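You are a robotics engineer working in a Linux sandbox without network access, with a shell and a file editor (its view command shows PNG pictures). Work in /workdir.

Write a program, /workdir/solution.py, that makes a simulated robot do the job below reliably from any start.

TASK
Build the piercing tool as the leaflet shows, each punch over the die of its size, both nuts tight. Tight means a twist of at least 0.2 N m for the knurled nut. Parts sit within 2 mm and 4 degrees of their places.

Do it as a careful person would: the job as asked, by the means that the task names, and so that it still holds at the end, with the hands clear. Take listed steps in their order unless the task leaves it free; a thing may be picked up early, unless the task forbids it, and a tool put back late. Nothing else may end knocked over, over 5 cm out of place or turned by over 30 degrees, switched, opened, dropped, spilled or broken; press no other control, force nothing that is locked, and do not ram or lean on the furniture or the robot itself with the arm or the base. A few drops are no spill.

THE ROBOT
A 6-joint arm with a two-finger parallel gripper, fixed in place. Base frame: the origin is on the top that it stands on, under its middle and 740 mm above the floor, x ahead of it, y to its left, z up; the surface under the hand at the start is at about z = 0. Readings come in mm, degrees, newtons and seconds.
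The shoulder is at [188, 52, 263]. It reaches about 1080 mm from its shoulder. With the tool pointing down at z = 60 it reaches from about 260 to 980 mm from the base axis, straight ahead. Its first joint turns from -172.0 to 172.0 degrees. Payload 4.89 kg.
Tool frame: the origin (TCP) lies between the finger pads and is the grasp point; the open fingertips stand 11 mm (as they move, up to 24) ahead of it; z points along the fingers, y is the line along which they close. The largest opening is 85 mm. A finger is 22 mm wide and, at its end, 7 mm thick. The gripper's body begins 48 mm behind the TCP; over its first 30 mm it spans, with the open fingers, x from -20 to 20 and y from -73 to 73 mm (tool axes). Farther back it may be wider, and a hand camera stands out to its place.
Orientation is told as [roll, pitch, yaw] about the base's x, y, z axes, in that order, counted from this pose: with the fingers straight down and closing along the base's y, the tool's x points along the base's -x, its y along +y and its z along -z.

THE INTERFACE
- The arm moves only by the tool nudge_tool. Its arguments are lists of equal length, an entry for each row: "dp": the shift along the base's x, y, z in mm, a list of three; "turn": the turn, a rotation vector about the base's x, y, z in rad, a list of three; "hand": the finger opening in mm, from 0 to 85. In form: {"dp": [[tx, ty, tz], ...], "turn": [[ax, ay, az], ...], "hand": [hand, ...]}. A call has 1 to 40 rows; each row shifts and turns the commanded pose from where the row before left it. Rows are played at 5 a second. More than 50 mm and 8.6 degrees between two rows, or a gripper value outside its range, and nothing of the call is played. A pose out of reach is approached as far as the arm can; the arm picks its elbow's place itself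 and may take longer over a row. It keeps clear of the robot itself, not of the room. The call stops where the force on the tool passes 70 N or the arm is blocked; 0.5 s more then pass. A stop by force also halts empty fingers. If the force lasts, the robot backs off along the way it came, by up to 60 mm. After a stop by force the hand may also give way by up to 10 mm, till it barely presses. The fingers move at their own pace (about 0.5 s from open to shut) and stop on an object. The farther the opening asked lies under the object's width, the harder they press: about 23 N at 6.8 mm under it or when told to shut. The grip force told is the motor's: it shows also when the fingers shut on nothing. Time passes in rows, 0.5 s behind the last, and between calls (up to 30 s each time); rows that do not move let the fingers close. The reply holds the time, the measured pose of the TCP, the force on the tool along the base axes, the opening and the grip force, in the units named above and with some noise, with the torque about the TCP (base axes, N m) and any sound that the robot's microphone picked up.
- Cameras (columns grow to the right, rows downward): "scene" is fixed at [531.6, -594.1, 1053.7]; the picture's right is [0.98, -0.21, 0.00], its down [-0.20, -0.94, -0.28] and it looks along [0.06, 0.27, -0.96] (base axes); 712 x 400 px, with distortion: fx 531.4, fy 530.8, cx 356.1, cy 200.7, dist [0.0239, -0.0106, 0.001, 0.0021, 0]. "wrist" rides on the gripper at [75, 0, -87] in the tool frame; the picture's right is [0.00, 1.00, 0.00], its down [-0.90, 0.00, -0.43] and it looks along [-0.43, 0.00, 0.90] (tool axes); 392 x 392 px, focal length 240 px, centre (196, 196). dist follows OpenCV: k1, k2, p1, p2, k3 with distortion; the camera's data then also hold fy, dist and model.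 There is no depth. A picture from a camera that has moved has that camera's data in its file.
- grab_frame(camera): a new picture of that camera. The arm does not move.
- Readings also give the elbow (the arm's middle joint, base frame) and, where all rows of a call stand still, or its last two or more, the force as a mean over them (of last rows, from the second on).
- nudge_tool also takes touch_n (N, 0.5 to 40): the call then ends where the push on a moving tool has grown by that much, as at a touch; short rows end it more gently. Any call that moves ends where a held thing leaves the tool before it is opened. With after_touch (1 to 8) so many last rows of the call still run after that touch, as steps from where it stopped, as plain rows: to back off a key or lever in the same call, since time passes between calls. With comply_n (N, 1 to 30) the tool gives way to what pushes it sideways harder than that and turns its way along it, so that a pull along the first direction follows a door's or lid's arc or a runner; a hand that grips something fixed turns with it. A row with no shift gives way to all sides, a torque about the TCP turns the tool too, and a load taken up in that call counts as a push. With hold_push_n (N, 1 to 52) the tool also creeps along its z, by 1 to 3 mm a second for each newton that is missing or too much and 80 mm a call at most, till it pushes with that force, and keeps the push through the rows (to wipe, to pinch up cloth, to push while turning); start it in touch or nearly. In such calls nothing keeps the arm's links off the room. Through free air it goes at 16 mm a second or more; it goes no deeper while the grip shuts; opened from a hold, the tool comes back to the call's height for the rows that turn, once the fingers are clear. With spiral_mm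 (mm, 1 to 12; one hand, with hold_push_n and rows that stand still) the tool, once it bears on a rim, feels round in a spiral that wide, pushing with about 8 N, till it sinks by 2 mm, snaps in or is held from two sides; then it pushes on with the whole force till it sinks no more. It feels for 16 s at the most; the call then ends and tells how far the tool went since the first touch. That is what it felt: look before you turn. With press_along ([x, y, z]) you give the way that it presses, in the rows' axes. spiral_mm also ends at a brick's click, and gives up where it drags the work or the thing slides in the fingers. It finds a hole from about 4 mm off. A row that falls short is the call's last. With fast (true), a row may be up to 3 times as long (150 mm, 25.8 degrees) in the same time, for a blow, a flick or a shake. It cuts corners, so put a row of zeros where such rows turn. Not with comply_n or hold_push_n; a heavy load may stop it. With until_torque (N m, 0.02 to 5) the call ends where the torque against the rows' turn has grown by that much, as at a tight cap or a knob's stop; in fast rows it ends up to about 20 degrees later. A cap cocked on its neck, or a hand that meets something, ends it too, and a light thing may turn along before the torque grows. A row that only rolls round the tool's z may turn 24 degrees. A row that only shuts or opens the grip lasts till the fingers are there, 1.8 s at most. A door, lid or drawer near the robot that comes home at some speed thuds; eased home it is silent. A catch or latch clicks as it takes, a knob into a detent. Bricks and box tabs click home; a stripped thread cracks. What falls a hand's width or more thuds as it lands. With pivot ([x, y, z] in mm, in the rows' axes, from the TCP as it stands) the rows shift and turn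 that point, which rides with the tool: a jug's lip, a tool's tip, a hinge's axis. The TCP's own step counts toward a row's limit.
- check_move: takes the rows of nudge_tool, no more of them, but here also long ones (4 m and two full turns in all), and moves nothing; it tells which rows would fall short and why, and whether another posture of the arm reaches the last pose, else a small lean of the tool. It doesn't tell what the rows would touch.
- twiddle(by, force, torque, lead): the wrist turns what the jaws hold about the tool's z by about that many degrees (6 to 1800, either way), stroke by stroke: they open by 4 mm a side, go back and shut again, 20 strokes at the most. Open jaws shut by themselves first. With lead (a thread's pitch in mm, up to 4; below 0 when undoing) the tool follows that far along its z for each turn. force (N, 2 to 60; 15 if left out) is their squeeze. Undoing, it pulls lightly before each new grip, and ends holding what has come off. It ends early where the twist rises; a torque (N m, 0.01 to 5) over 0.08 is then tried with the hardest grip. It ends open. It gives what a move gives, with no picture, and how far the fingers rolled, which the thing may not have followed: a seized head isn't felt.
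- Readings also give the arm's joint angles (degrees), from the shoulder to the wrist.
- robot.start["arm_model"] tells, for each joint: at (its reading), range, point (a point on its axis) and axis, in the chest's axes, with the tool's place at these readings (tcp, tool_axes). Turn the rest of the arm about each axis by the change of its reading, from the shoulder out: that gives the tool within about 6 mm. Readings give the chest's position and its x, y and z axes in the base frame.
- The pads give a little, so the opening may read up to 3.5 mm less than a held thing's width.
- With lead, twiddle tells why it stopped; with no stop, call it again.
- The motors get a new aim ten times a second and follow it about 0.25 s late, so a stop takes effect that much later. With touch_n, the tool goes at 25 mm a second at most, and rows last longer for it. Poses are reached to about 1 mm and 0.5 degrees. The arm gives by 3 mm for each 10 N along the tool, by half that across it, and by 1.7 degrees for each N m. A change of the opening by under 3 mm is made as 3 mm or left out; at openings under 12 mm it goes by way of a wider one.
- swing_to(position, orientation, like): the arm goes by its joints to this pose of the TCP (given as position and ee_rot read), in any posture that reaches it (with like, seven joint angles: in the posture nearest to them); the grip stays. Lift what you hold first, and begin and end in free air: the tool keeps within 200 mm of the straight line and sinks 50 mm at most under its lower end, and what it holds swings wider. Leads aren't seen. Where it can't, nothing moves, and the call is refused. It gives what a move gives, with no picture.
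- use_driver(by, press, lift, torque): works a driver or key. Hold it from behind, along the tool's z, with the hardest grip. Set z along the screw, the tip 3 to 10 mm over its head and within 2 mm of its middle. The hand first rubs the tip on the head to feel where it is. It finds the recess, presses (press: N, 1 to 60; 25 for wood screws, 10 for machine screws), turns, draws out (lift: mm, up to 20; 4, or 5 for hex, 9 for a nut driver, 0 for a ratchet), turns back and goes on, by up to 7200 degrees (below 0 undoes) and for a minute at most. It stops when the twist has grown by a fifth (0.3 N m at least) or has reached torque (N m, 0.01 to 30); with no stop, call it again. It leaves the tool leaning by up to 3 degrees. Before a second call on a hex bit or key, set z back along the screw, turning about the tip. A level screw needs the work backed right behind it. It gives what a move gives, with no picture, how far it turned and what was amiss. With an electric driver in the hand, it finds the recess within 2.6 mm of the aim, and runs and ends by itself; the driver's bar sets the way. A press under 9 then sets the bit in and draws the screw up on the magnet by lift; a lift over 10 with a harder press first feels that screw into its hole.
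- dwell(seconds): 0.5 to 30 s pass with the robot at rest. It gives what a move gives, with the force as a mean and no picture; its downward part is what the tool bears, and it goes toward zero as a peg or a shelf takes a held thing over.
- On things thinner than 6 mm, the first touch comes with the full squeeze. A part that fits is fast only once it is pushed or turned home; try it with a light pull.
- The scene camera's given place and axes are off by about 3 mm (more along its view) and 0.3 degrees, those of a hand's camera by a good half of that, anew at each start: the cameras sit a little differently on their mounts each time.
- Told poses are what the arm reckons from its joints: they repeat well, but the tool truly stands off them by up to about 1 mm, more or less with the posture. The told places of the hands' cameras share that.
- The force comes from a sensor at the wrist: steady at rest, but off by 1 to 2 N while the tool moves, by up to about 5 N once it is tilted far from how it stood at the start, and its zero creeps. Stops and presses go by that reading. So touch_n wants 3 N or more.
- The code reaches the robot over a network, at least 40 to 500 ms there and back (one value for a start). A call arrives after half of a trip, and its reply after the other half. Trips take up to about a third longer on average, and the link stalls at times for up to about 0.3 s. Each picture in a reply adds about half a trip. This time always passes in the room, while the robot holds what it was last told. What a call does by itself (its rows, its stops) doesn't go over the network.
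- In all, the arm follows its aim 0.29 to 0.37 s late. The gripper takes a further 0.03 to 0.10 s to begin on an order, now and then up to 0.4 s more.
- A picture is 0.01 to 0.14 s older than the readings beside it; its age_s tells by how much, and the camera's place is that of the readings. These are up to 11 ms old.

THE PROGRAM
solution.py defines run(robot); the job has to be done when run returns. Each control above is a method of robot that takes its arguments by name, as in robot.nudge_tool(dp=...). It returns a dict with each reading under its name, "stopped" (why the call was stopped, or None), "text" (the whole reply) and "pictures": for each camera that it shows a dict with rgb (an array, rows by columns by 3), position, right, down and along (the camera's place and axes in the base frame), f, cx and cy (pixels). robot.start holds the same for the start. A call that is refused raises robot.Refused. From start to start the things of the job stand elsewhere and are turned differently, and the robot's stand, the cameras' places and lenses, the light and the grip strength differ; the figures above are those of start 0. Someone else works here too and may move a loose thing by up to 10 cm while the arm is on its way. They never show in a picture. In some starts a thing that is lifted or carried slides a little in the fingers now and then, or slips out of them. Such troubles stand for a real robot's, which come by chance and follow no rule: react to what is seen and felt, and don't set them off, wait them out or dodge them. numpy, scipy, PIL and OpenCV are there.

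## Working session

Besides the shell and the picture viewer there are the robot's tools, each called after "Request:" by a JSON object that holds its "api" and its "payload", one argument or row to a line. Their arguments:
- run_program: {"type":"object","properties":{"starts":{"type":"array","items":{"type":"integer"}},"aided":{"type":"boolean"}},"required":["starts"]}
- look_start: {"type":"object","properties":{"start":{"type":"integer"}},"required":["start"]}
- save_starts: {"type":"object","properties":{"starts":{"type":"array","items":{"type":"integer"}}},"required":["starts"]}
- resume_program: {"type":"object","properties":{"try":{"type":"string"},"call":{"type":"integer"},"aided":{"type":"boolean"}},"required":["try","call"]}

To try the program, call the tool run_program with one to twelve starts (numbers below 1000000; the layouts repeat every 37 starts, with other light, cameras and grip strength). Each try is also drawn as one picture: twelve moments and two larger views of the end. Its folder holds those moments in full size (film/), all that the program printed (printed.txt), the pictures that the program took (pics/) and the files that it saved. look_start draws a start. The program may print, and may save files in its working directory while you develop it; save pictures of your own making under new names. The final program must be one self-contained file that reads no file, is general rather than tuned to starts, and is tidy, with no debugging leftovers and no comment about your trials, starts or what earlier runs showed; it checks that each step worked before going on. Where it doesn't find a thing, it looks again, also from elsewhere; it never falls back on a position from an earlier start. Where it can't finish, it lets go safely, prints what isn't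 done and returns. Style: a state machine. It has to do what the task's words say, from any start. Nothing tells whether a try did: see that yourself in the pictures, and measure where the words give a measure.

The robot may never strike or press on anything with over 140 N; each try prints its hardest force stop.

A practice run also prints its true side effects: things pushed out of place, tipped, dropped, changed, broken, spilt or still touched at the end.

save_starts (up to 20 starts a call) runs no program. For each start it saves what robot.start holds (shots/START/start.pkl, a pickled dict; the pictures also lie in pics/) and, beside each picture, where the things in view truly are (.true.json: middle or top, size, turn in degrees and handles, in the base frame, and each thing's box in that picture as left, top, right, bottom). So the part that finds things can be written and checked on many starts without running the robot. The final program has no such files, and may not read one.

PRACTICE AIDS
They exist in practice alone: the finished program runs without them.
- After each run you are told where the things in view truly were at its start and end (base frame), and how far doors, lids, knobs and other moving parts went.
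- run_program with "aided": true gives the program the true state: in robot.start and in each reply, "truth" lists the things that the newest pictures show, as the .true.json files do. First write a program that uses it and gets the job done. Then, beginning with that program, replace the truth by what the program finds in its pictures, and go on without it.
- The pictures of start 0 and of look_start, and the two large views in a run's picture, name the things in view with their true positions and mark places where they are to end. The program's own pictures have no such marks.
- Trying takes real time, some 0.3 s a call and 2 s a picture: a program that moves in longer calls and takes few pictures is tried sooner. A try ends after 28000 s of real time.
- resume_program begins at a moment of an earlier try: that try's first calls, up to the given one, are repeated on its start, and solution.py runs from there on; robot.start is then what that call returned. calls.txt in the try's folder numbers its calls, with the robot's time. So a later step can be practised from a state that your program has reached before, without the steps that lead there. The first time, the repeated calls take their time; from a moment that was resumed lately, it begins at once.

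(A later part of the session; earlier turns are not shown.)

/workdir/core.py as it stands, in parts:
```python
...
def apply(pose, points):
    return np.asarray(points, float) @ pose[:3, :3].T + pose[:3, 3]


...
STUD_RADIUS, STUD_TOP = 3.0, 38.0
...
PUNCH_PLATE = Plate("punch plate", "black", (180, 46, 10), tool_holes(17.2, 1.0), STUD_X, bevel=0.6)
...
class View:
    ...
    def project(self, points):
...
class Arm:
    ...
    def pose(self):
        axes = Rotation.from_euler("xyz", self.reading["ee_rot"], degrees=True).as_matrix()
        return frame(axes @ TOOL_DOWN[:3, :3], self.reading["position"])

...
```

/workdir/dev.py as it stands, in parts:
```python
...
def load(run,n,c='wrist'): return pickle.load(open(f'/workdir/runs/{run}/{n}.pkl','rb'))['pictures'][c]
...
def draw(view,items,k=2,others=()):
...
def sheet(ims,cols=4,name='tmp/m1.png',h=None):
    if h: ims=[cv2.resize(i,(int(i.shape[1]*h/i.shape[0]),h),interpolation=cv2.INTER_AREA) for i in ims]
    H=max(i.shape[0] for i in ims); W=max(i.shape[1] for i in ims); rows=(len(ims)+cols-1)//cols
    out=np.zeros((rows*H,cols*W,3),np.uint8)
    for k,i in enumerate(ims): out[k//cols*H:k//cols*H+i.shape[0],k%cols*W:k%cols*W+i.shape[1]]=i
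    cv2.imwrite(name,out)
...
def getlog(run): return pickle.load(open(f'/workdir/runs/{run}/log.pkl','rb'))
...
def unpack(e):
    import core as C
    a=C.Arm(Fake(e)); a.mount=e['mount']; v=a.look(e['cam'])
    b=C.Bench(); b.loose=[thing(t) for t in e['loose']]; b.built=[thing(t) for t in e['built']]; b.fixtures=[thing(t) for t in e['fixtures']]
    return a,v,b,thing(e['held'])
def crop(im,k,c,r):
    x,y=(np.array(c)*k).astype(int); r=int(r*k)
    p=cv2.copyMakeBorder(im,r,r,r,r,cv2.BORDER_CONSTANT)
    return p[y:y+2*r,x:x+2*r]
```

Request:
{"api": "run_program", "payload": {
  "starts": [0,1,2,3,4,6,9,20],
  "aided": true
}}

```text
start 0: the program ran to its end; ended at 663 s after 414 calls; force stops 0; side effects: punch medium is still touched; picture: runs/015_start0/film.png
truly, at the start (base frame, mm): guide pillar middle [750.0, -240.0, 48.0], turned 0.0 degrees; guide pillar middle [795.0, -240.0, 48.0], turned 0.0 degrees; small die bush middle [926.0, -433.0, 9.0], turned -23.0 degrees; medium die bush middle [771.0, -297.0, 9.0], turned -175.0 degrees; large die bush middle [906.0, -186.0, 9.0], turned -30.0 degrees; die plate middle [270.0, -298.0, 15.0], turned 0.0 degrees; stripper plate middle [272.0, -445.0, 15.0], turned 3.0 degrees; die spring middle [701.0, -448.0, 15.0], turned 85.0 degrees; die spring middle [606.0, -140.0, 15.0], turned -159.0 degrees; punch plate middle [270.0, -224.0, 29.0], turned 0.0 degrees; small punch middle [885.0, -240.0, 31.0], turned 0.0 degrees; medium punch middle [660.0, -498.0, 27.0], turned -105.0 degrees; large punch middle [816.0, -395.0, 27.0], turned -152.0 degrees; backing plate middle [503.0, -465.0, 5.0], turned -121.0 degrees; knurled nut middle [677.0, -232.0, 9.0], turned 14.0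 degrees; knurled nut middle [724.0, -301.0, 9.0], turned -60.0 degrees
truly, at the end (base frame, mm): guide pillar middle [621.0, -330.0, 48.0], turned -14.0 degrees; guide pillar middle [477.0, -330.0, 48.0], turned -30.0 degrees; die plate middle [550.0, -330.0, 27.0], turned 0.0 degrees; stripper plate middle [550.0, -330.0, 36.0], turned 0.0 degrees; die spring middle [477.0, -331.0, 56.0], turned 65.0 degrees; die spring middle [621.0, -331.0, 56.0], turned -175.0 degrees; punch plate middle [549.0, -330.0, 90.0], turned 0.0 degrees; small punch middle [525.0, -330.0, 63.0], turned -35.0 degrees; medium punch middle [546.0, -201.0, 107.0], turned -153.0 degrees; large punch middle [816.0, -395.0, 27.0], turned -152.0 degrees; backing plate middle [503.0, -465.0, 5.0], turned -121.0 degrees; knurled nut middle [677.0, -232.0, 9.0], turned 14.0 degrees; knurled nut middle [724.0, -301.0, 9.0], turned -60.0 degrees; tool bolster middle [550.0, -330.0, 11.0], turned 0.0 degrees; piercing tool leaflet middle [648.0, -10.0, 133.0], turned -1.0 degrees
solution.py:497: RuntimeWarning: Mean of empty slice.
  return points[seen], tangents[seen], seen.mean()
  ret = ret.dtype.type(ret / rcount)
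aim: stopped in row 1: the held thing left the tool; the commanded pose is now the measured one
sight: the medium punch is not as it was
sight: the medium punch is not as it was
insert: the medium punch does not go home
insert: the medium punch does not go home
insert: the medium punch does not go home
give_up: row 1 steps farther than a row can; nothing moved
Not done: medium punch, large punch, backing plate, knurled nut, knurled nut, tightening the nuts

start 1: the program ran to its end; ended at 654 s after 214 calls; force stops 0; side effects: none; picture: runs/015_start1/film.png
truly, at the start (base frame, mm): guide pillar middle [750.0, -140.0, 48.0], turned 0.0 degrees; guide pillar middle [795.0, -140.0, 48.0], turned 0.0 degrees; small die bush middle [788.0, -334.0, 9.0], turned -2.0 degrees; medium die bush middle [672.0, -360.0, 9.0], turned 43.0 degrees; large die bush middle [936.0, -315.0, 9.0], turned -113.0 degrees; die plate middle [268.0, -203.0, 15.0], turned -3.0 degrees; stripper plate middle [266.0, -346.0, 15.0], turned 0.0 degrees; die spring middle [759.0, 46.0, 15.0], turned -101.0 degrees; die spring middle [810.0, -284.0, 15.0], turned -48.0 degrees; punch plate middle [543.0, -127.0, 19.0], turned -177.0 degrees; small punch middle [885.0, -140.0, 31.0], turned 0.0 degrees; medium punch middle [916.0, -202.0, 27.0], turned 150.0 degrees; large punch middle [884.0, -345.0, 27.0], turned 27.0 degrees; backing plate middle [270.0, -272.0, 15.0], turned 0.0 degrees; knurled nut middle [744.0, -284.0, 9.0], turned -117.0 degrees; knurled nut middle [827.0, -223.0, 9.0], turned 117.0 degrees
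truly, at the end (base frame, mm): guide pillar middle [478.0, -230.0, 48.0], turned -30.0 degrees; guide pillar middle [622.0, -230.0, 48.0], turned -15.0 degrees; small die bush middle [526.0, -230.0, 23.0], turned -61.0 degrees; medium die bush middle [548.0, -230.0, 23.0], turned -1.0 degrees; large die bush middle [574.0, -230.0, 23.0], turned -68.0 degrees; die plate middle [268.0, -203.0, 15.0], turned -3.0 degrees; stripper plate middle [266.0, -346.0, 15.0], turned 0.0 degrees; die spring middle [759.0, 46.0, 15.0], turned -101.0 degrees; die spring middle [810.0, -284.0, 15.0], turned -48.0 degrees; punch plate middle [543.0, -127.0, 19.0], turned -177.0 degrees; small punch middle [885.0, -140.0, 31.0], turned 0.0 degrees; medium punch middle [916.0, -202.0, 27.0], turned 150.0 degrees; large punch middle [884.0, -345.0, 27.0], turned 27.0 degrees; backing plate middle [270.0, -272.0, 15.0], turned 0.0 degrees; knurled nut middle [744.0, -284.0, 9.0], turned -117.0 degrees; knurled nut middle [827.0, -223.0, 9.0], turned 117.0 degrees
approach: the die plate is out of reach
approach: the die plate is out of reach
approach: the die plate is out of reach
approach: the die plate is out of reach
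approach: the die plate is out of reach
approach: the die plate is out of reach
approach: the die plate is out of reach
approach: the die plate is out of reach
approach: the die plate is out of reach
approach: the die plate is out of reach
approach: the die plate is out of reach
approach: the die plate is out of reach
approach: the die plate is out of reach
approach: the die plate is out of reach
approach: the die plate is out of reach
approach: the die plate is out of reach
Not done: die plate, stripper plate, die spring, die spring, punch plate, small punch, medium punch, large punch, backing plate, knurled nut, knurled nut, tightening the nuts

start 2: the program ran to its end; ended at 416 s after 229 calls; force stops 0; side effects: none; picture: runs/015_start2/film.png
truly, at the start (base frame, mm): guide pillar middle [240.0, -350.0, 48.0], turned 90.0 degrees; guide pillar middle [240.0, -305.0, 48.0], turned 90.0 degrees; small die bush middle [398.0, -185.0, 9.0], turned -11.0 degrees; medium die bush middle [326.0, -412.0, 9.0], turned -123.0 degrees; large die bush middle [232.0, -493.0, 9.0], turned 111.0 degrees; die plate middle [298.0, -830.0, 15.0], turned 90.0 degrees; stripper plate middle [446.0, -830.0, 15.0], turned 90.0 degrees; die spring middle [507.0, -547.0, 15.0], turned 97.0 degrees; die spring middle [247.0, -562.0, 15.0], turned 21.0 degrees; punch plate middle [169.0, -824.0, 24.0], turned -169.0 degrees; small punch middle [240.0, -215.0, 31.0], turned 90.0 degrees; medium punch middle [296.0, -355.0, 27.0], turned 180.0 degrees; large punch middle [428.0, -530.0, 27.0], turned 131.0 degrees; backing plate middle [503.0, -745.0, 5.0], turned 89.0 degrees; knurled nut middle [453.0, -346.0, 9.0], turned 127.0 degrees; knurled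 nut middle [378.0, -394.0, 9.0], turned -138.0 degrees
truly, at the end (base frame, mm): guide pillar middle [330.0, -622.0, 48.0], turned 90.0 degrees; guide pillar middle [240.0, -305.0, 48.0], turned 90.0 degrees; small die bush middle [398.0, -185.0, 9.0], turned -11.0 degrees; medium die bush middle [326.0, -412.0, 9.0], turned -123.0 degrees; large die bush middle [232.0, -493.0, 9.0], turned 111.0 degrees; die plate middle [298.0, -830.0, 15.0], turned 90.0 degrees; stripper plate middle [446.0, -830.0, 15.0], turned 90.0 degrees; die spring middle [507.0, -547.0, 15.0], turned 97.0 degrees; die spring middle [247.0, -562.0, 15.0], turned 21.0 degrees; punch plate middle [169.0, -824.0, 24.0], turned -169.0 degrees; medium punch middle [296.0, -355.0, 27.0], turned 180.0 degrees; large punch middle [428.0, -530.0, 27.0], turned 131.0 degrees; backing plate middle [503.0, -745.0, 5.0], turned 89.0 degrees; knurled nut middle [453.0, -346.0, 9.0], turned 127.0 degrees; knurled nut middle [378.0, -394.0, 9.0], turned -138.0 degrees
sight: the guide pillar is not as it was
sight: the guide pillar is not as it was
sight: the guide pillar is not as it was
sight: the guide pillar is not as it was
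sight: the guide pillar is not as it was
sight: the guide pillar is not as it was
sight: the guide pillar is not as it was
sight: the guide pillar is not as it was
sight: the guide pillar is not as it was
sight: the guide pillar is not as it was
sight: the guide pillar is not as it was
sight: the guide pillar is not as it was
sight: the guide pillar is not as it was
sight: the guide pillar is not as it was
sight: the guide pillar is not as it was
sight: the guide pillar is not as it was
Not done: guide pillar, small die bush, medium die bush, large die bush, die plate, stripper plate, die spring, die spring, punch plate, small punch, medium punch, large punch, backing plate, knurled nut, knurled nut, tightening the nuts

start 3: the program ran to its end; ended at 292 s after 202 calls; force stops 0; side effects: none; picture: runs/015_start3/film.png
truly, at the start (base frame, mm): guide pillar middle [240.0, -350.0, 48.0], turned 90.0 degrees; guide pillar middle [240.0, -305.0, 48.0], turned 90.0 degrees; small die bush middle [378.0, -690.0, 9.0], turned -36.0 degrees; medium die bush middle [403.0, -230.0, 9.0], turned 89.0 degrees; large die bush middle [467.0, -710.0, 9.0], turned 72.0 degrees; die plate middle [298.0, -830.0, 15.0], turned 90.0 degrees; stripper plate middle [452.0, -831.0, 15.0], turned 90.0 degrees; die spring middle [276.0, -699.0, 15.0], turned -100.0 degrees; die spring middle [228.0, -422.0, 15.0], turned -51.0 degrees; punch plate middle [128.0, -814.0, 19.0], turned 175.0 degrees; small punch middle [240.0, -215.0, 31.0], turned 90.0 degrees; medium punch middle [348.0, -134.0, 27.0], turned -4.0 degrees; large punch middle [336.0, -244.0, 27.0], turned -75.0 degrees; backing plate middle [470.0, -569.0, 5.0], turned -9.0 degrees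; knurled nut middle [455.0, -236.0, 9.0], turned -92.0 degrees; knurled nut middle [434.0, -186.0, 9.0], turned -67.0 degrees
truly, at the end (base frame, mm): guide pillar middle [330.0, -622.0, 48.0], turned 90.0 degrees; small die bush middle [378.0, -690.0, 9.0], turned -36.0 degrees; medium die bush middle [403.0, -230.0, 9.0], turned 89.0 degrees; large die bush middle [467.0, -710.0, 9.0], turned 72.0 degrees; die plate middle [298.0, -830.0, 15.0], turned 90.0 degrees; stripper plate middle [452.0, -831.0, 15.0], turned 90.0 degrees; die spring middle [276.0, -699.0, 15.0], turned -100.0 degrees; punch plate middle [128.0, -814.0, 19.0], turned 175.0 degrees; small punch middle [240.0, -215.0, 31.0], turned 90.0 degrees; medium punch middle [348.0, -134.0, 27.0], turned -4.0 degrees; backing plate middle [470.0, -569.0, 5.0], turned -9.0 degrees
sight: the guide pillar is not as it was
sight: the guide pillar is not as it was
sight: the guide pillar is not as it was
sight: the guide pillar is not as it was
sight: the guide pillar is not as it was
sight: the guide pillar is not as it was
sight: the guide pillar is not as it was
sight: the guide pillar is not as it was
sight: the guide pillar is not as it was
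sight: the guide pillar is not as it was
sight: the guide pillar is not as it was
sight: the guide pillar is not as it was
sight: the guide pillar is not as it was
sight: the guide pillar is not as it was
sight: the guide pillar is not as it was
sight: the guide pillar is not as it was
Not done: guide pillar, small die bush, medium die bush, large die bush, die plate, stripper plate, die spring, die spring, punch plate, small punch, medium punch, large punch, backing plate, knurled nut, knurled nut, tightening the nuts

start 4: the program ran to its end; ended at 957 s after 478 calls; force stops 0; side effects: none; picture: runs/015_start4/film.png
truly, at the start (base frame, mm): guide pillar middle [650.0, -240.0, 48.0], turned 0.0 degrees; guide pillar middle [695.0, -240.0, 48.0], turned 0.0 degrees; small die bush middle [705.0, -520.0, 9.0], turned 32.0 degrees; medium die bush middle [649.0, -352.0, 9.0], turned 179.0 degrees; large die bush middle [714.0, -466.0, 9.0], turned 46.0 degrees; die plate middle [170.0, -298.0, 15.0], turned 0.0 degrees; stripper plate middle [170.0, -446.0, 15.0], turned 0.0 degrees; die spring middle [579.0, -169.0, 15.0], turned 174.0 degrees; die spring middle [635.0, -309.0, 15.0], turned -116.0 degrees; punch plate middle [371.0, -195.0, 19.0], turned 173.0 degrees; small punch middle [785.0, -240.0, 31.0], turned 0.0 degrees; medium punch middle [731.0, -162.0, 27.0], turned -26.0 degrees; large punch middle [908.0, -304.0, 27.0], turned 97.0 degrees; backing plate middle [170.0, -372.0, 15.0], turned 0.0 degrees; knurled nut middle [623.0, -410.0, 9.0], turned 134.0 degrees; knurled nut middle [568.0, -237.0, 9.0], turned -21.0 degrees
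truly, at the end (base frame, mm): guide pillar middle [522.0, -330.0, 48.0], turned -14.0 degrees; guide pillar middle [378.0, -329.0, 48.0], turned -33.0 degrees; die plate middle [450.0, -330.0, 27.0], turned 0.0 degrees; stripper plate middle [450.0, -330.0, 36.0], turned 0.0 degrees; die spring middle [379.0, -329.0, 56.0], turned -150.0 degrees; punch plate middle [451.0, -329.0, 90.0], turned -1.0 degrees; backing plate middle [451.0, -330.0, 94.0], turned -1.0 degrees; knurled nut middle [405.0, -328.0, 109.0], turned 39.0 degrees; knurled nut middle [467.0, -482.0, 9.0], turned 44.0 degrees; tool bolster middle [450.0, -330.0, 11.0], turned 0.0 degrees
solution.py:497: RuntimeWarning: Mean of empty slice.
  return points[seen], tangents[seen], seen.mean()
  ret = ret.dtype.type(ret / rcount)
aim: stopped in row 1: the held thing left the tool; the commanded pose is now the measured one
run_down: the grip shut on nothing
check: the knurled nut is not in its seat
sight: the knurled nut is not as it was
sight: the knurled nut is not as it was
sight: the knurled nut is not as it was
sight: the knurled nut is not as it was
check: the knurled nut is not in its seat
stage: the spot is not bare
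insert: the knurled nut does not go home
Not done: knurled nut, knurled nut, tightening the nuts

start 6: the program ran to its end; ended at 608 s after 397 calls; force stops 0; side effects: none; picture: runs/015_start6/film.png
truly, at the start (base frame, mm): guide pillar middle [750.0, -240.0, 48.0], turned 0.0 degrees; guide pillar middle [795.0, -240.0, 48.0], turned 0.0 degrees; small die bush middle [614.0, -155.0, 9.0], turned -64.0 degrees; medium die bush middle [990.0, -301.0, 9.0], turned 18.0 degrees; large die bush middle [624.0, -212.0, 9.0], turned -136.0 degrees; die plate middle [271.0, -304.0, 15.0], turned 4.0 degrees; stripper plate middle [270.0, -446.0, 15.0], turned 0.0 degrees; die spring middle [609.0, -513.0, 15.0], turned 95.0 degrees; die spring middle [1041.0, -345.0, 15.0], turned 67.0 degrees; punch plate middle [269.0, -227.0, 29.0], turned -1.0 degrees; small punch middle [885.0, -240.0, 31.0], turned 0.0 degrees; medium punch middle [812.0, -407.0, 27.0], turned -63.0 degrees; large punch middle [900.0, -391.0, 27.0], turned -120.0 degrees; backing plate middle [454.0, -469.0, 5.0], turned -128.0 degrees; knurled nut middle [653.0, -410.0, 9.0], turned 177.0 degrees; knurled nut middle [899.0, -332.0, 9.0], turned -113.0 degrees
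truly, at the end (base frame, mm): guide pillar middle [478.0, -330.0, 48.0], turned -31.0 degrees; guide pillar middle [622.0, -330.0, 48.0], turned -11.0 degrees; die plate middle [550.0, -330.0, 27.0], turned 0.0 degrees; stripper plate middle [551.0, -330.0, 36.0], turned 0.0 degrees; punch plate middle [550.0, -331.0, 90.0], turned 0.0 degrees; backing plate middle [550.0, -331.0, 94.0], turned 180.0 degrees; knurled nut middle [684.0, -383.0, 9.0], turned 94.0 degrees; knurled nut middle [436.0, -328.0, 13.0], turned 90.0 degrees; tool bolster middle [550.0, -330.0, 11.0], turned 0.0 degrees
aim: stopped in row 6: the held thing left the tool; the commanded pose is now the measured one
solution.py:497: RuntimeWarning: Mean of empty slice.
  return points[seen], tangents[seen], seen.mean()
  ret = ret.dtype.type(ret / rcount)
aim: stopped in row 5: the held thing left the tool; the commanded pose is now the measured one
run_down: the grip shut on nothing
check: the knurled nut is not in its seat
approach: the knurled nut is out of reach
approach: the knurled nut is out of reach
approach: the knurled nut is out of reach
sight: the knurled nut is not as it was
approach: the knurled nut is out of reach
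approach: the knurled nut is out of reach
approach: the knurled nut is out of reach
approach: the knurled nut is out of reach
approach: the knurled nut is out of reach
sight: the knurled nut is not as it was
approach: the knurled nut is out of reach
approach: the knurled nut is out of reach
approach: the knurled nut is out of reach
Not done: knurled nut, knurled nut, tightening the nuts

start 9: the program ran to its end; ended at 1193 s after 548 calls; force stops 0; side effects: die nut on the floor; picture: runs/015_start9/film.png
truly, at the start (base frame, mm): guide pillar middle [750.0, -240.0, 48.0], turned 0.0 degrees; guide pillar middle [795.0, -240.0, 48.0], turned 0.0 degrees; small die bush middle [882.0, -464.0, 9.0], turned 109.0 degrees; medium die bush middle [821.0, -106.0, 9.0], turned 11.0 degrees; large die bush middle [996.0, -208.0, 9.0], turned -78.0 degrees; die plate middle [273.0, -309.0, 15.0], turned 2.0 degrees; stripper plate middle [270.0, -446.0, 15.0], turned 0.0 degrees; die spring middle [526.0, -453.0, 15.0], turned -103.0 degrees; die spring middle [924.0, -398.0, 15.0], turned 151.0 degrees; punch plate middle [270.0, -224.0, 29.0], turned 0.0 degrees; small punch middle [885.0, -240.0, 31.0], turned 0.0 degrees; medium punch middle [598.0, -194.0, 27.0], turned -127.0 degrees; large punch middle [544.0, -133.0, 27.0], turned 62.0 degrees; backing plate middle [270.0, -372.0, 15.0], turned 0.0 degrees; knurled nut middle [788.0, -427.0, 9.0], turned 172.0 degrees; knurled nut middle [765.0, -360.0, 9.0], turned -101.0 degrees
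truly, at the end (base frame, mm): guide pillar middle [622.0, -330.0, 48.0], turned -15.0 degrees; guide pillar middle [478.0, -330.0, 48.0], turned -31.0 degrees; die plate middle [550.0, -330.0, 27.0], turned 0.0 degrees; stripper plate middle [551.0, -330.0, 36.0], turned 0.0 degrees; punch plate middle [551.0, -330.0, 90.0], turned -1.0 degrees; backing plate middle [550.0, -330.0, 94.0], turned -1.0 degrees; knurled nut middle [505.0, -329.0, 109.0], turned 51.0 degrees
solution.py:497: RuntimeWarning: Mean of empty slice.
  return points[seen], tangents[seen], seen.mean()
  ret = ret.dtype.type(ret / rcount)
run_down: the grip shut on nothing
check: the knurled nut is not in its seat
search: the knurled nut is not to be seen
search: the knurled nut is not to be seen
search: the knurled nut is not to be seen
Not done: knurled nut, tightening the nuts

start 20: the program ran to its end; ended at 1015 s after 461 calls; force stops 0; side effects: none; picture: runs/015_start20/film.png
truly, at the start (base frame, mm): guide pillar middle [750.0, -240.0, 48.0], turned 0.0 degrees; guide pillar middle [795.0, -240.0, 48.0], turned 0.0 degrees; small die bush middle [586.0, -230.0, 9.0], turned 179.0 degrees; medium die bush middle [717.0, -406.0, 9.0], turned 45.0 degrees; large die bush middle [728.0, -325.0, 9.0], turned -178.0 degrees; die plate middle [270.0, -298.0, 15.0], turned 0.0 degrees; stripper plate middle [269.0, -443.0, 15.0], turned 1.0 degrees; die spring middle [929.0, -387.0, 15.0], turned -40.0 degrees; die spring middle [533.0, -207.0, 15.0], turned -65.0 degrees; punch plate middle [402.0, -234.0, 25.0], turned -179.0 degrees; small punch middle [885.0, -240.0, 31.0], turned 0.0 degrees; medium punch middle [733.0, -478.0, 27.0], turned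 31.0 degrees; large punch middle [857.0, -501.0, 27.0], turned 8.0 degrees; backing plate middle [270.0, -372.0, 15.0], turned 0.0 degrees; knurled nut middle [669.0, -426.0, 9.0], turned -171.0 degrees; knurled nut middle [950.0, -71.0, 9.0], turned 167.0 degrees
truly, at the end (base frame, mm): guide pillar middle [622.0, -330.0, 48.0], turned -14.0 degrees; die plate middle [550.0, -330.0, 27.0], turned 0.0 degrees; stripper plate middle [550.0, -330.0, 36.0], turned 0.0 degrees; die spring middle [623.0, -330.0, 56.0], turned -54.0 degrees; die spring middle [477.0, -330.0, 56.0], turned -80.0 degrees; punch plate middle [550.0, -330.0, 90.0], turned 0.0 degrees; backing plate middle [550.0, -330.0, 94.0], turned -1.0 degrees; knurled nut middle [512.0, -160.0, 11.0], turned -127.0 degrees; knurled nut middle [504.0, -330.0, 109.0], turned 22.0 degrees; piercing tool leaflet middle [530.0, -45.0, 133.0], turned 6.0 degrees; tool bolster middle [550.0, -330.0, 11.0], turned 0.0 degrees
solution.py:497: RuntimeWarning: Mean of empty slice.
  return points[seen], tangents[seen], seen.mean()
  ret = ret.dtype.type(ret / rcount)
run_down: the grip shut on nothing
check: the knurled nut is not in its seat
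approach: the knurled nut is out of reach
approach: the knurled nut is out of reach
approach: the knurled nut is out of reach
approach: the knurled nut is out of reach
approach: the knurled nut is out of reach
sight: the knurled nut is not as it was
sight: the knurled nut is not as it was
sight: the knurled nut is not as it was
sight: the knurled nut is not as it was
sight: the knurled nut is not as it was
sight: the knurled nut is not as it was
sight: the knurled nut is not as it was
sight: the knurled nut is not as it was
sight: the knurled nut is not as it was
sight: the knurled nut is not as it was
sight: the knurled nut is not as it was
Not done: knurled nut, tightening the nuts
```

```bash
cd /workdir && for s in 4 6 9 20; do echo "--- $s"; awk '/^== 14 /{f=1} f' runs/015_start$s/trace.txt | cut -c1-210 | head -32; done
```

```text
--- 4
== 14 backing plate #278 t=460.4
  sight #280-281 [ 169.8 -372.5   10.7] 0.88 err [-0.2 -0.5  0.7] tilt 0.3/0 lean 0 cost 0.3
  aim #284-287 held 0.78 d [ 0.3 -0.2  3.4] 0.4 err [-0.4  0.3  0.1] tilt 0.4/0 | [plate 0.56 [ 451.3 -330.6   70.9]]
      #289 nudge [8] pos [451.4, -330.6, 118.0] F [0.0, -0.2, -1.1] o 40.0 g 25.4  | stopped in row 14: touch 
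  insert #287-289 short 0.7
  check #292-293 [plate 0.86 [ 451.6 -330.5   88.9]] [plate 0.26 [ 451.1 -329.9   70.9]] err [-0.4  0.5 -0.1] tilt 0.1/0
== 15 knurled nut #293 t=485.8
  sight #295-296 [ 568.5 -236.8   -0. ] 0.60 err [ 0.5  0.2 -0. ] tilt 0.0/0 lean 0 cost 0.0
  aim #299-302 held 0.69 d [-2.7 -0.1  3.4] 2.0 err [ 3.5  0.3 -3.4] tilt 1.8/1 | [plate 0.26 [ 449.9 -330.1   70.9]]
      #304 nudge [8] pos [403.4, -331.2, 140.5] F [0.1, -0.9, 1.4] o 24.8 g 25.8  | stopped in row 9: touch 
  insert #302-304 short 0.7
      #305 twidd [1800.0, 1.0, 0.3] pos [403.9, -331.0, 137.1] F [-0.2, -0.3, 1.0] o 0.0 g 21.0 210.0 | the grip shut on nothing 
  !! run_down #304-305 t=527.1: the grip shut on nothing 
  recover #305-308 
  !! check #308-312 t=534.5: the knurled nut is not in its seat [nut 0.15 [ 405.6 -330.5  104.9]] [nut 0.20 [ 405.  -330.6  104.9]]
  recover #312-314 
  sight #316-317 [ 623.4 -410.2   -0. ] 0.61 err [ 0.4 -0.2 -0. ] tilt 0.0/0 lean 0 cost 0.0
  aim #320-323 held 0.64 d [-8.6 -0.  -3.7] 41.2 err [ 2.8 -1.5 -0.1] tilt 41.3/0 | [plate 0.36 [ 450.2 -329.1   70.9]]
  aim #323-323 
      #327 nudge [4] pos [421.8, -482.8, 28.3] F [-0.7, -1.9, 0.8] o 24.8 g 25.9  | stopped in row 23: touch 
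  stage #323-330 
  !! sight #332-333 t=569.9: the knurled nut is not as it was 
  recover #333-335 
  search #335-338 [(array([ 411. , -481.5,    9. ]), 0.57, 'err [ 3.  -0.5 -2. ] tilt 0.0/49')]
  !! sight #340-341 t=579.7: the knurled nut is not as it was 
  recover #341-343 
  search #343-346 [(array([ 411.2, -481.4,    9. ]), 0.55, 'err [ 3.2 -0.4 -2. ] tilt 0.0/49')]
  !! sight #348-349 t=589.4: the knurled nut is not as it was 
  recover #349-351 
  search #351-354 [(array([ 410.7, -481.4,    9. ]), 0.57, 'err [ 2.7 -0.4 -2. ] tilt 0.0/49')]
  !! sight #356-357 t=600.3: the knurled nut is not as it was 
  recover #357-359 
--- 6
== 14 backing plate #284 t=412.3
  sight #286-287 [ 453.3 -469.8    0.9] 0.93 err [-0.6 -0.7  0.9] tilt 1.1/0 lean 1 cost 1.7
  aim #290-293 held 0.74 d [-0.1  0.5  0.1] 0.3 err [-0.4 -0.2  1.2] tilt 0.1/1 | [plate 0.56 [ 549.4 -331.4   70.9]]
      #295 nudge [8] pos [549.4, -331.6, 114.9] F [-0.3, 0.5, -1.6] o 39.9 g 30.8  | stopped in row 14: touch 
  insert #293-295 short 1.5
  check #298-299 [plate 0.87 [ 549.5 -331.4   88.8]] [plate 0.23 [ 549.6 -330.8   70.8]] err [-0.5 -0.4 -0.2] tilt 0.0/0
== 15 knurled nut #299 t=434.9
  sight #301-302 [ 653.5 -409.9   -0. ] 0.66 err [ 0.5  0.1 -0. ] tilt 0.0/0 lean 0 cost 0.3
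      #307 nudge [] pos [645.6, -406.3, 124.0] F [-0.1, 0.5, 0.1] o 12.9 g 0.0  | stopped in row 5: the held thing left the tool 
  !! aim #305-307 t=446.6: stopped in row 5: the held thing left the tool; the commanded pose is now the me 
  recover #307-310 
  sight #312-313 [ 899.2 -332.6   -0. ] 0.64 err [ 0.2 -0.6 -0. ] tilt 0.0/0 lean 0 cost 0.4
  aim #316-319 held 0.68 d [-3.8  0.1  4.2] 3.5 err [ 3.2 -1.8 -4.4] tilt 3.5/1 | [plate 0.39 [ 548.5 -330.3   70.9]]
      #321 nudge [8] pos [501.3, -330.8, 140.7] F [-0.2, 0.2, 1.2] o 24.8 g 31.1  | stopped in row 9: touch 
  insert #319-321 short 0.3
      #322 twidd [1800.0, 1.0, 0.3] pos [501.8, -331.3, 136.8] F [0.1, 0.5, 0.4] o 0.0 g 25.0 170.0 | the grip shut on nothing ['heard: thud']
  !! run_down #321-322 t=489.5: the grip shut on nothing 
  recover #322-325 
  !! check #325-329 t=495.5: the knurled nut is not in its seat [nut 0.08 [ 503.5 -332.9  104.9]] [nut 0.21 [ 503.1 -331.1  104.9]]
  recover #329-331 
  search #331-334 [(array([ 436.5, -328.5,   12.5]), 0.58, 'err [ 0.5 -0.5 -0.5] tilt 90.0/90')]
  !! approach #334-334 t=502.4: the knurled nut is out of reach 
  recover #334-336 
  search #336-339 [(array([ 436.5, -328.6,   12.5]), 0.59, 'err [ 0.5 -0.6 -0.5] tilt 90.0/90')]
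  !! approach #339-339 t=508.9: the knurled nut is out of reach 
  recover #339-341 
  search #341-344 [(array([ 436.4, -328.5,   12.5]), 0.58, 'err [ 0.4 -0.5 -0.5] tilt 90.0/90')]
  !! approach #344-344 t=519.5: the knurled nut is out of reach 
  recover #344-346 
  search #346-349 [(array([ 442.4, -328.5,   12.5]), 0.64, 'err [ 6.4 -0.5 -0.5] tilt 90.0/90')]
  !! sight #351-352 t=530.2: the knurled nut is not as it was 
  recover #352-354 
--- 9
== 14 backing plate #282 t=514.1
  sight #284-285 [ 270.6 -372.1   11.2] 0.88 err [ 0.6 -0.1  1.2] tilt 0.4/0 lean 0 cost 0.2
  aim #288-291 held 0.74 d [ 0.1 -0.5  0.4] 0.0 err [1.2 0.1 0.6] tilt 0.3/1 | [plate 0.56 [ 552.1 -331.2   71. ]]
      #293 nudge [8] pos [552.1, -331.5, 115.0] F [0.3, 1.1, -2.2] o 39.9 g 42.5  | stopped in row 15: touch 
  insert #291-293 short 1.1
  check #296-297 [plate 0.76 [ 551.8 -331.    88.9]] [plate 0.29 [ 551.7 -330.5   71. ]] err [ 0.8  0.  -0.1] tilt 0.1/0
== 15 knurled nut #297 t=541.8
  sight #299-300 [ 788.5 -427.     0. ] 0.63 err [0.5 0.  0. ] tilt 0.0/0 lean 0 cost 0.0
  aim #303-306 held 0.39 d [-0.1 -0.1 -0.1] 0.1 err [ 0.4 -0.7 -0.3] tilt 0.4/0 | [plate 0.31 [ 551.6 -331.1   71. ]]
      #308 nudge [8] pos [506.6, -330.9, 136.4] F [0.8, 1.2, 1.4] o 24.4 g 43.2  | stopped in row 8: touch 
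  insert #306-308 short -0.4
      #309 twidd [1800.0, 1.0, 0.3] pos [504.9, -330.7, 133.8] F [0.5, 0.2, 0.2] o 37.3 g 0.1 910.0 |  
      #310 twidd [990.0, 1.0, 0.3] pos [504.9, -330.2, 130.9] F [0.5, 0.4, 0.2] o 37.3 g 0.1 900.0 |  
      #311 twidd [90.0, 1.0, 0.3] pos [504.9, -330.1, 130.8] F [0.5, 0.2, 0.0] o 37.3 g 0.0 90.0 |  
  run_down #308-311 
  check #314-315 [nut 0.64 [ 505.2 -329.5   99.7]] [plate 0.25 [ 552.  -331.2   71. ]] err [ 0.3 -0.5 -0.3] tilt 0.1/0
== 16 knurled nut #315 t=711.6
  sight #317-318 [ 765.6 -360.2   -0. ] 0.64 err [ 0.6 -0.2 -0. ] tilt 0.0/0 lean 0 cost 0.0
  aim #321-324 held 0.55 d [-6.  -0.1 -2.2] 29.6 err [-1.3 -0.6  1. ] tilt 29.6/0 | [plate 0.31 [ 552. -330.   71.]]
  aim #324-324 
      #328 nudge [4] pos [579.7, -481.9, 30.1] F [0.1, 0.2, 1.2] o 24.8 g 42.6  | stopped in row 23: touch 
  stage #324-331 
  sight #333-334 [ 595.8 -481.3   -0. ] 0.61 err [-0.2 -0.3 -0. ] tilt 0.0/0 lean 0 cost 0.0
  aim #337-340 held 0.56 d [-3.2 -0.2  2.9] 4.0 err [-1.9 -0.6 -3.1] tilt 4.3/1 | [plate 0.31 [ 552.6 -329.7   71. ]]
      #342 nudge [8] pos [600.0, -331.2, 139.5] F [0.9, 0.6, 0.7] o 24.8 g 42.3  | stopped in row 9: touch 
  insert #340-342 short 1.0
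      #343 twidd [1800.0, 1.0, 0.3] pos [600.1, -331.7, 135.8] F [0.8, 0.2, 0.0] o 0.0 g 35.2 30.0 | the grip shut on nothing ['heard: thud, thud']
  !! run_down #342-343 t=781.1: the grip shut on nothing 
  recover #343-346 
  !! check #346-350 t=789.4: the knurled nut is not in its seat [nut 0.12 [ 598.3 -332.4  105. ]] [nut 0.19 [ 598.1 -331.4  105. ]]
  recover #350-352 
  !! search #352-417 t=926.5: the knurled nut is not to be seen 
--- 20
== 14 backing plate #270 t=495.3
  sight #272-273 [ 270.7 -371.2   11. ] 0.90 err [0.7 0.8 1. ] tilt 0.2/0 lean 0 cost 0.3
  aim #276-279 held 0.77 d [-0.1  0.3  0. ] 0.3 err [0.8 0.2 1.1] tilt 0.4/0 | [plate 0.54 [ 550.6 -330.4   71.1]]
      #281 nudge [8] pos [551.3, -330.2, 115.0] F [0.2, -0.3, -1.6] o 40.0 g 43.5  | stopped in row 15: touch 
  insert #279-281 short 1.2
  check #284-285 [plate 0.80 [ 550.6 -330.6   89. ]] [plate 0.28 [ 550.5 -330.    71.1]] err [-0.4  0.4 -0. ] tilt 0.1/0
== 15 knurled nut #285 t=523.1
  sight #287-288 [ 668.8 -425.5   -0. ] 0.66 err [-0.2  0.5 -0. ] tilt 0.0/0 lean 0 cost 0.0
  aim #291-294 held 0.64 d [-3.2  0.1  3.1] 3.3 err [-3.3  0.1 -3.4] tilt 3.4/1 | [plate 0.00 [ 550.5 -330.    71.1]]
      #296 nudge [8] pos [506.2, -330.5, 140.8] F [0.7, -0.4, 1.0] o 24.4 g 43.7  | stopped in row 9: touch 
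  insert #294-296 short 0.8
      #297 twidd [1800.0, 1.0, 0.3] pos [506.2, -330.8, 141.3] F [0.1, 0.0, 0.3] o 0.0 g 35.6 0.0 | the grip shut on nothing ['heard: thud']
  !! run_down #296-297 t=561.4: the grip shut on nothing 
  recover #297-300 
  !! check #300-304 t=569.7: the knurled nut is not in its seat [nut 0.04 [ 504.6 -331.   105. ]] [nut 0.16 [ 504.1 -330.6  105. ]]
  recover #304-306 
  sight #308-309 [949.8 -71.   -0. ] 0.66 err [-0.2 -0.  -0. ] tilt 0.0/0 lean 0 cost 0.0
  aim #312-315 held 0.72 d [-2.4  0.1  3.3] 0.6 err [ 1.6 -0.  -3.5] tilt 0.1/1 | [plate 0.32 [ 548.6 -328.8   71.1]]
      #317 nudge [8] pos [503.9, -330.4, 138.9] F [0.8, 0.4, -0.3] o 24.4 g 43.3  | stopped in row 10: touch 
  insert #315-317 short -0.7
      #318 twidd [1800.0, 1.0, 0.3] pos [503.8, -329.3, 135.7] F [0.2, -0.1, -0.2] o 37.2 g 0.1 1090.0 |  
      #319 twidd [810.0, 1.0, 0.3] pos [504.4, -328.8, 134.0] F [-0.3, -0.9, -0.8] o 36.4 g 0.0 810.0 |  
  run_down #317-319 
  check #322-323 [nut 0.69 [ 504.2 -329.2   99.7]] [plate 0.43 [ 549.7 -328.9   71. ]] err [ 0.2  0.8 -0.3] tilt 0.1/0
== 16 knurled nut #323 t=727.6
      check would fall short: row 9, 10, 11 (row 9: the arm would meet the robot's body; short by 9.0 mm and 3.0 degrees; no clear posture reaches the l
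      check would fall short: row 9, 10, 11, 12, 13 (row 9: the arm would meet the robot's body; short by 10.0 mm and 4.0 degrees; no clear posture reac
      check would fall short: row 9, 10 (row 9: the arm would meet the robot's body; short by 6.0 mm and 2.0 degrees; no clear posture reaches the last 
  search #323-344 [(array([ 503.9, -145.8,   12.5]), 0.55, 'err [-8.1 14.2  1.5] tilt 90.0/49')]
  !! approach #344-344 t=751.0: the knurled nut is out of reach 
  recover #344-346 
  search #346-349 [(array([ 503.1, -146.9,   12.5]), 0.6, 'err [-8.9 13.1  1.5] tilt 90.0/49')]
```

```bash
cd /workdir && cat > t_nut.py <<'EOF'
from dev import *
from core import *
ims=[]
for run,ns in (('015_start4',(302,323)),('015_start9',(306,324)),('015_start20',(294,315))):
    for e in getlog(run):
        if e['n'] in ns:
            a,v,b,h=unpack(e)
            P=a.pose@h.pose
            c=v.project(apply(P,(0,0,h.shape.height/2)))
            ims.append(crop(draw(v,[(h.shape,P)],5),5,c,45))
sheet(ims[:12],3)
EOF
python3 t_nut.py
```

```text
(no output)
```

View /workdir/tmp/m1.png

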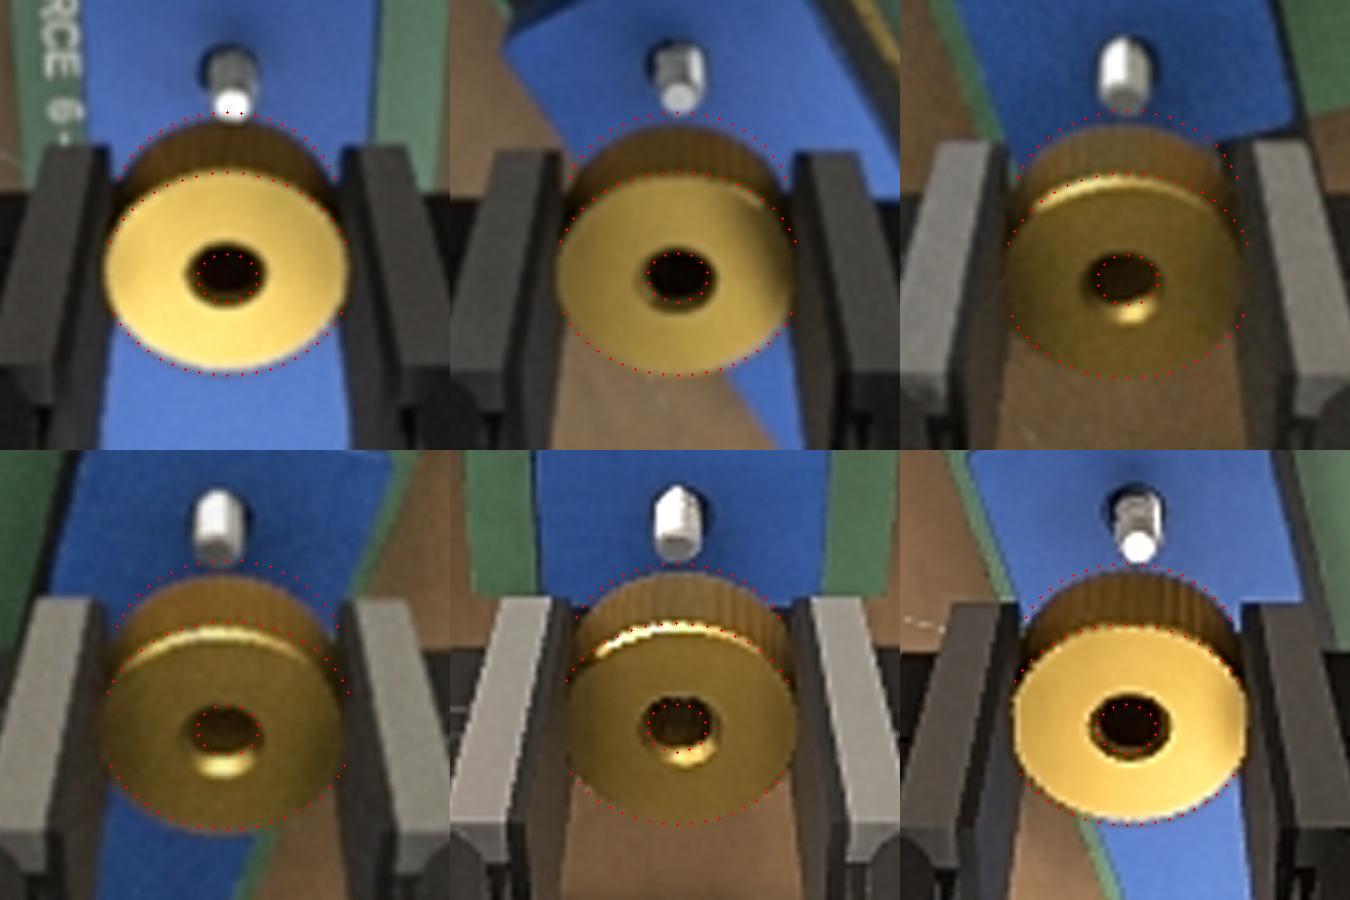

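```bash
cd /workdir && cat > t_slides.py <<'EOF'
from dev import *
from core import *
import sys
np.set_printoptions(precision=1,suppress=True,linewidth=200)
def true_mid(e,shape,pose):
    h=STUD_TOP if shape is PUNCH_PLATE else shape.height
    mid=apply(pose,(0,0,h/2))
    T=[t for t in e['truth'] if t['name']==shape.name]
    t=min(T,key=lambda t:np.linalg.norm(mid-t['centre']))
    return mid,t
if __name__=='__main__':
  for run in sys.argv[1:]:
    out=[]
    for e in getlog(run):
        if e['tag']=='aim' and e['held']:
            a,v,b,h=unpack(e); P=a.pose@h.pose
            mid,t=true_mid(e,h.shape,P); d=(np.array(t['centre'])-mid)
            dl=d@a.pose[:3,:3]
            if np.abs(d).max()>1.5 or t['tilt']>2: out.append(f"#{e['n']} {h.shape.name} d_tool {dl} tilt {t['tilt']}")
    print(run,out)
    for m in pickle.load(open(f'runs/{run}/moves.pkl','rb')):
        if 'left the tool' in (m['stopped'] or ''): print('    SLIP',m['n'],m['tag'],m['position'],m['stopped'][:18],len(m['args']['dp']),[l for l in m['text'].split('\n') if l.startswith('heard')])
EOF
python3 t_slides.py 015_start{0,1,4,6,9,20}; for s in 0 4 6; do grep -n -B3 -A9 "left the tool" runs/015_start$s/trace.txt | cut -c1-190 | head -40; done
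```

```text
015_start0 ['#215 punch plate d_tool [ 0.1  1.  -1.6] tilt 1', '#230 small punch d_tool [0.3 0.7 2.6] tilt 1', '#356 medium punch d_tool [ 4.6  1.1 -4.7] tilt 14', '#385 medium punch d_tool [  5.4   0.9 -10.6] tilt 18']
    SLIP 244 aim [659.7, -498.8, 106.0] stopped in row 1:  10 []
015_start1 []
015_start4 ['#153 die plate d_tool [-1.   0.4  2.8] tilt 0', '#168 stripper plate d_tool [-1.6  0.1  0.6] tilt 0', '#213 punch plate d_tool [-1.1 -0.6  2.1] tilt 1', '#287 backing plate d_tool [-0.2 -0.5  3.4] tilt 0', '#323 knurled nut d_tool [ 0.6 -0.2 -1.5] tilt 0', '#371 knurled nut d_tool [-6.  -0.8 -2.1] tilt 50']
    SLIP 227 aim [784.7, -240.5, 109.3] stopped in row 1:  18 []
015_start6 ['#183 stripper plate d_tool [ 1.7 -0.3  0.5] tilt 2', '#216 die spring d_tool [-1.2  0.2 -0. ] tilt 13']
    SLIP 153 aim [322.8, -334.7, 140.4] stopped in row 6:  14 []
    SLIP 307 aim [645.6, -406.3, 124.0] stopped in row 5:  9 []
015_start9 []
015_start20 ['#234 small punch d_tool [ 1.6  0.1 -0.1] tilt 0']
72-  check #235-236 [punch 0.82 [ 526.2 -331.    35.5]] [plate 0.76 [ 549.3 -330.7   70.6]] err [ 0.3 -1.  -1. ] tilt 0.1/0
73-== 12 medium punch #236 t=369.9
74-  sight #238-239 [ 659.5 -498.8   -0. ] 0.71 err [-0.5 -0.8 -0.5] tilt 0.0/0 lean 0 cost 2.8
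75:      #244 nudge [] pos [659.7, -498.8, 106.0] F [0.0, -0.2, -0.9] o 4.0 g 0.0  | stopped in row 1: the held thing left the tool 
76:  !! aim #242-244 t=380.1: stopped in row 1: the held thing left the tool; the commanded pose is now the me 
77-  recover #244-247 
78-  search #247-250 [(array([ 665. , -471.6,    6.4]), 0.41, 'err [-1.   0.4  0.4] tilt 86.0/86')]
79-  !! sight #252-253 t=392.2: the medium punch is not as it was 
80-  recover #253-255 
81-  search #255-261 [(array([ 664.9, -472. ,    6.4]), 0.45, 'err [-1.1  0.   0.4] tilt 86.0/86')]
82-  !! sight #263-264 t=404.7: the medium punch is not as it was 
83-  recover #264-266 
84-  search #266-276 [(array([ 665.8, -472.7,    6.4]), 0.5, 'err [-0.2 -0.7  0.4] tilt 86.0/86')]
85-  sight #278-279 [ 672.1 -445.1    4.5] 0.46 err [0.4 1.1 0.4] tilt 86.0/86 lean 48 cost 36.1
65-  check #218-219 [plate 0.70 [ 451.7 -329.3   70.8]] [bolster 0.83 [ 450.4 -329.6    0.1]] err [-0.3  0.7 -0.2] tilt 0.1/0
66-== 11 small punch #219 t=358.4
67-  sight #221-222 [ 785.5 -239.6    4.1] 0.57 err [ 0.5  0.4 -0.4] tilt 0.0/0 lean 0 cost 2.9
68:      #227 nudge [] pos [784.7, -240.5, 109.3] F [-0.4, -0.4, 0.4] o 0.0 g 20.0  | stopped in row 1: the held thing left the tool 
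69:  !! aim #225-227 t=370.1: stopped in row 1: the held thing left the tool; the commanded pose is now the me 
70-  recover #227-230 
71-  search #230-233 [(array([ 784.7, -239.2,   30.6]), 0.58, 'err [-0.3  0.8 -0.4] tilt 0.0/0')]
72-  sight #235-236 [ 785.  -239.9    4.1] 0.59 err [-0.   0.1 -0.4] tilt 0.0/0 lean 0 cost 2.9
73-  aim #239-242 held 0.62 d [-0.4 -0.  -0.3] 0.3 err [ 0.4 -0.4  0.7] tilt 0.3/1 | [plate 0.52 [ 451.5 -329.7   70.9]]
74-      #244 nudge [8] pos [428.2, -329.8, 106.9] F [-0.2, -0.6, 1.8] o 12.0 g 25.6  | stopped in row 18: touch 
75-  insert #242-244 short 0.6
76-  check #247-248 [punch 0.83 [ 428.6 -330.1   35.8]] [plate 0.75 [ 451.1 -330.    70.9]] err [ 0.7 -0.2 -0.7] tilt 0.1/1
77-== 12 medium punch #248 t=402.7
78-  sight #250-251 [ 731.2 -162.     0. ] 0.74 err [ 0.2 -0.  -0.5] tilt 0.0/0 lean 0 cost 2.8
36-  check #144-145 [bush 0.75 [ 573.5 -331.4   14. ]] [bolster 0.72 [ 549.8 -331.3   -0. ]] err [-0.5 -1.4 -0.5] tilt 0.0/0
37-== 6 die plate #145 t=184.1
38-  sight #147-148 [ 270.5 -305.1   10.9] 0.73 err [-0.6 -1.1  0.4] tilt 0.8/0 lean 1 cost 1.5
39:      #153 nudge [] pos [322.8, -334.7, 140.4] F [-0.1, 0.2, -0.1] o 34.3 g 0.0  | stopped in row 6: the held thing left the tool 
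40:  !! aim #151-153 t=197.2: stopped in row 6: the held thing left the tool; the commanded pose is now the me 
41-  recover #153-156 
42-  search #156-159 [(array([ 266.4, -308.6,   15.6]), 0.67, 'err [-0.6 -0.6  0.6] tilt 1.2/0')]
43-  sight #161-162 [ 265.9 -308.7   11.1] 0.72 err [-1.2 -0.7  0.6] tilt 1.0/0 lean 1 cost 1.3
44-  aim #165-168 held 0.64 d [-0.1  0.4  0.4] 0.4 err [-1.  -0.6  0.5] tilt 0.7/1 | [bolster 0.43 [ 550.  -330.8   -0. ]]
45-      #170 nudge [8] pos [549.7, -330.7, 46.6] F [-0.1, -0.1, -4.0] o 45.9 g 30.8  | stopped in row 26: touch 
46-  insert #168-170 short 0.8
47-  check #173-174 [plate 0.78 [ 550.4 -331.3   22. ]] [bolster 0.89 [ 549.9 -331.    -0. ]] err [ 0.4 -1.3 -0.5] tilt 0.0/0
48-== 7 stripper plate #174 t=228.3
49-  sight #176-177 [ 268.6 -446.9   10.5] 0.74 err [-1.5 -0.9  0.5] tilt 1.1/0 lean 1 cost 0.5
--
97-  check #298-299 [plate 0.87 [ 549.5 -331.4   88.8]] [plate 0.23 [ 549.6 -330.8   70.8]] err [-0.5 -0.4 -0.2] tilt 0.0/0
98-== 15 knurled nut #299 t=434.9
99-  sight #301-302 [ 653.5 -409.9   -0. ] 0.66 err [ 0.5  0.1 -0. ] tilt 0.0/0 lean 0 cost 0.3
100:      #307 nudge [] pos [645.6, -406.3, 124.0] F [-0.1, 0.5, 0.1] o 12.9 g 0.0  | stopped in row 5: the held thing left the tool 
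101:  !! aim #305-307 t=446.6: stopped in row 5: the held thing left the tool; the commanded pose is now the me 
102-  recover #307-310 
103-  sight #312-313 [ 899.2 -332.6   -0. ] 0.64 err [ 0.2 -0.6 -0. ] tilt 0.0/0 lean 0 cost 0.4
104-  aim #316-319 held 0.68 d [-3.8  0.1  4.2] 3.5 err [ 3.2 -1.8 -4.4] tilt 3.5/1 | [plate 0.39 [ 548.5 -330.3   70.9]]
105-      #321 nudge [8] pos [501.3, -330.8, 140.7] F [-0.2, 0.2, 1.2] o 24.8 g 31.1  | stopped in row 9: touch 
106-  insert #319-321 short 0.3
107-      #322 twidd [1800.0, 1.0, 0.3] pos [501.8, -331.3, 136.8] F [0.1, 0.5, 0.4] o 0.0 g 25.0 170.0 | the grip shut on nothing ['heard: thud']
108-  !! run_down #321-322 t=489.5: the grip shut on nothing 
109-  recover #322-325 
110-  !! check #325-329 t=495.5: the knurled nut is not in its seat [nut 0.08 [ 503.5 -332.9  104.9]] [nut 0.21 [ 503.1 -331.1  104.9]]
```

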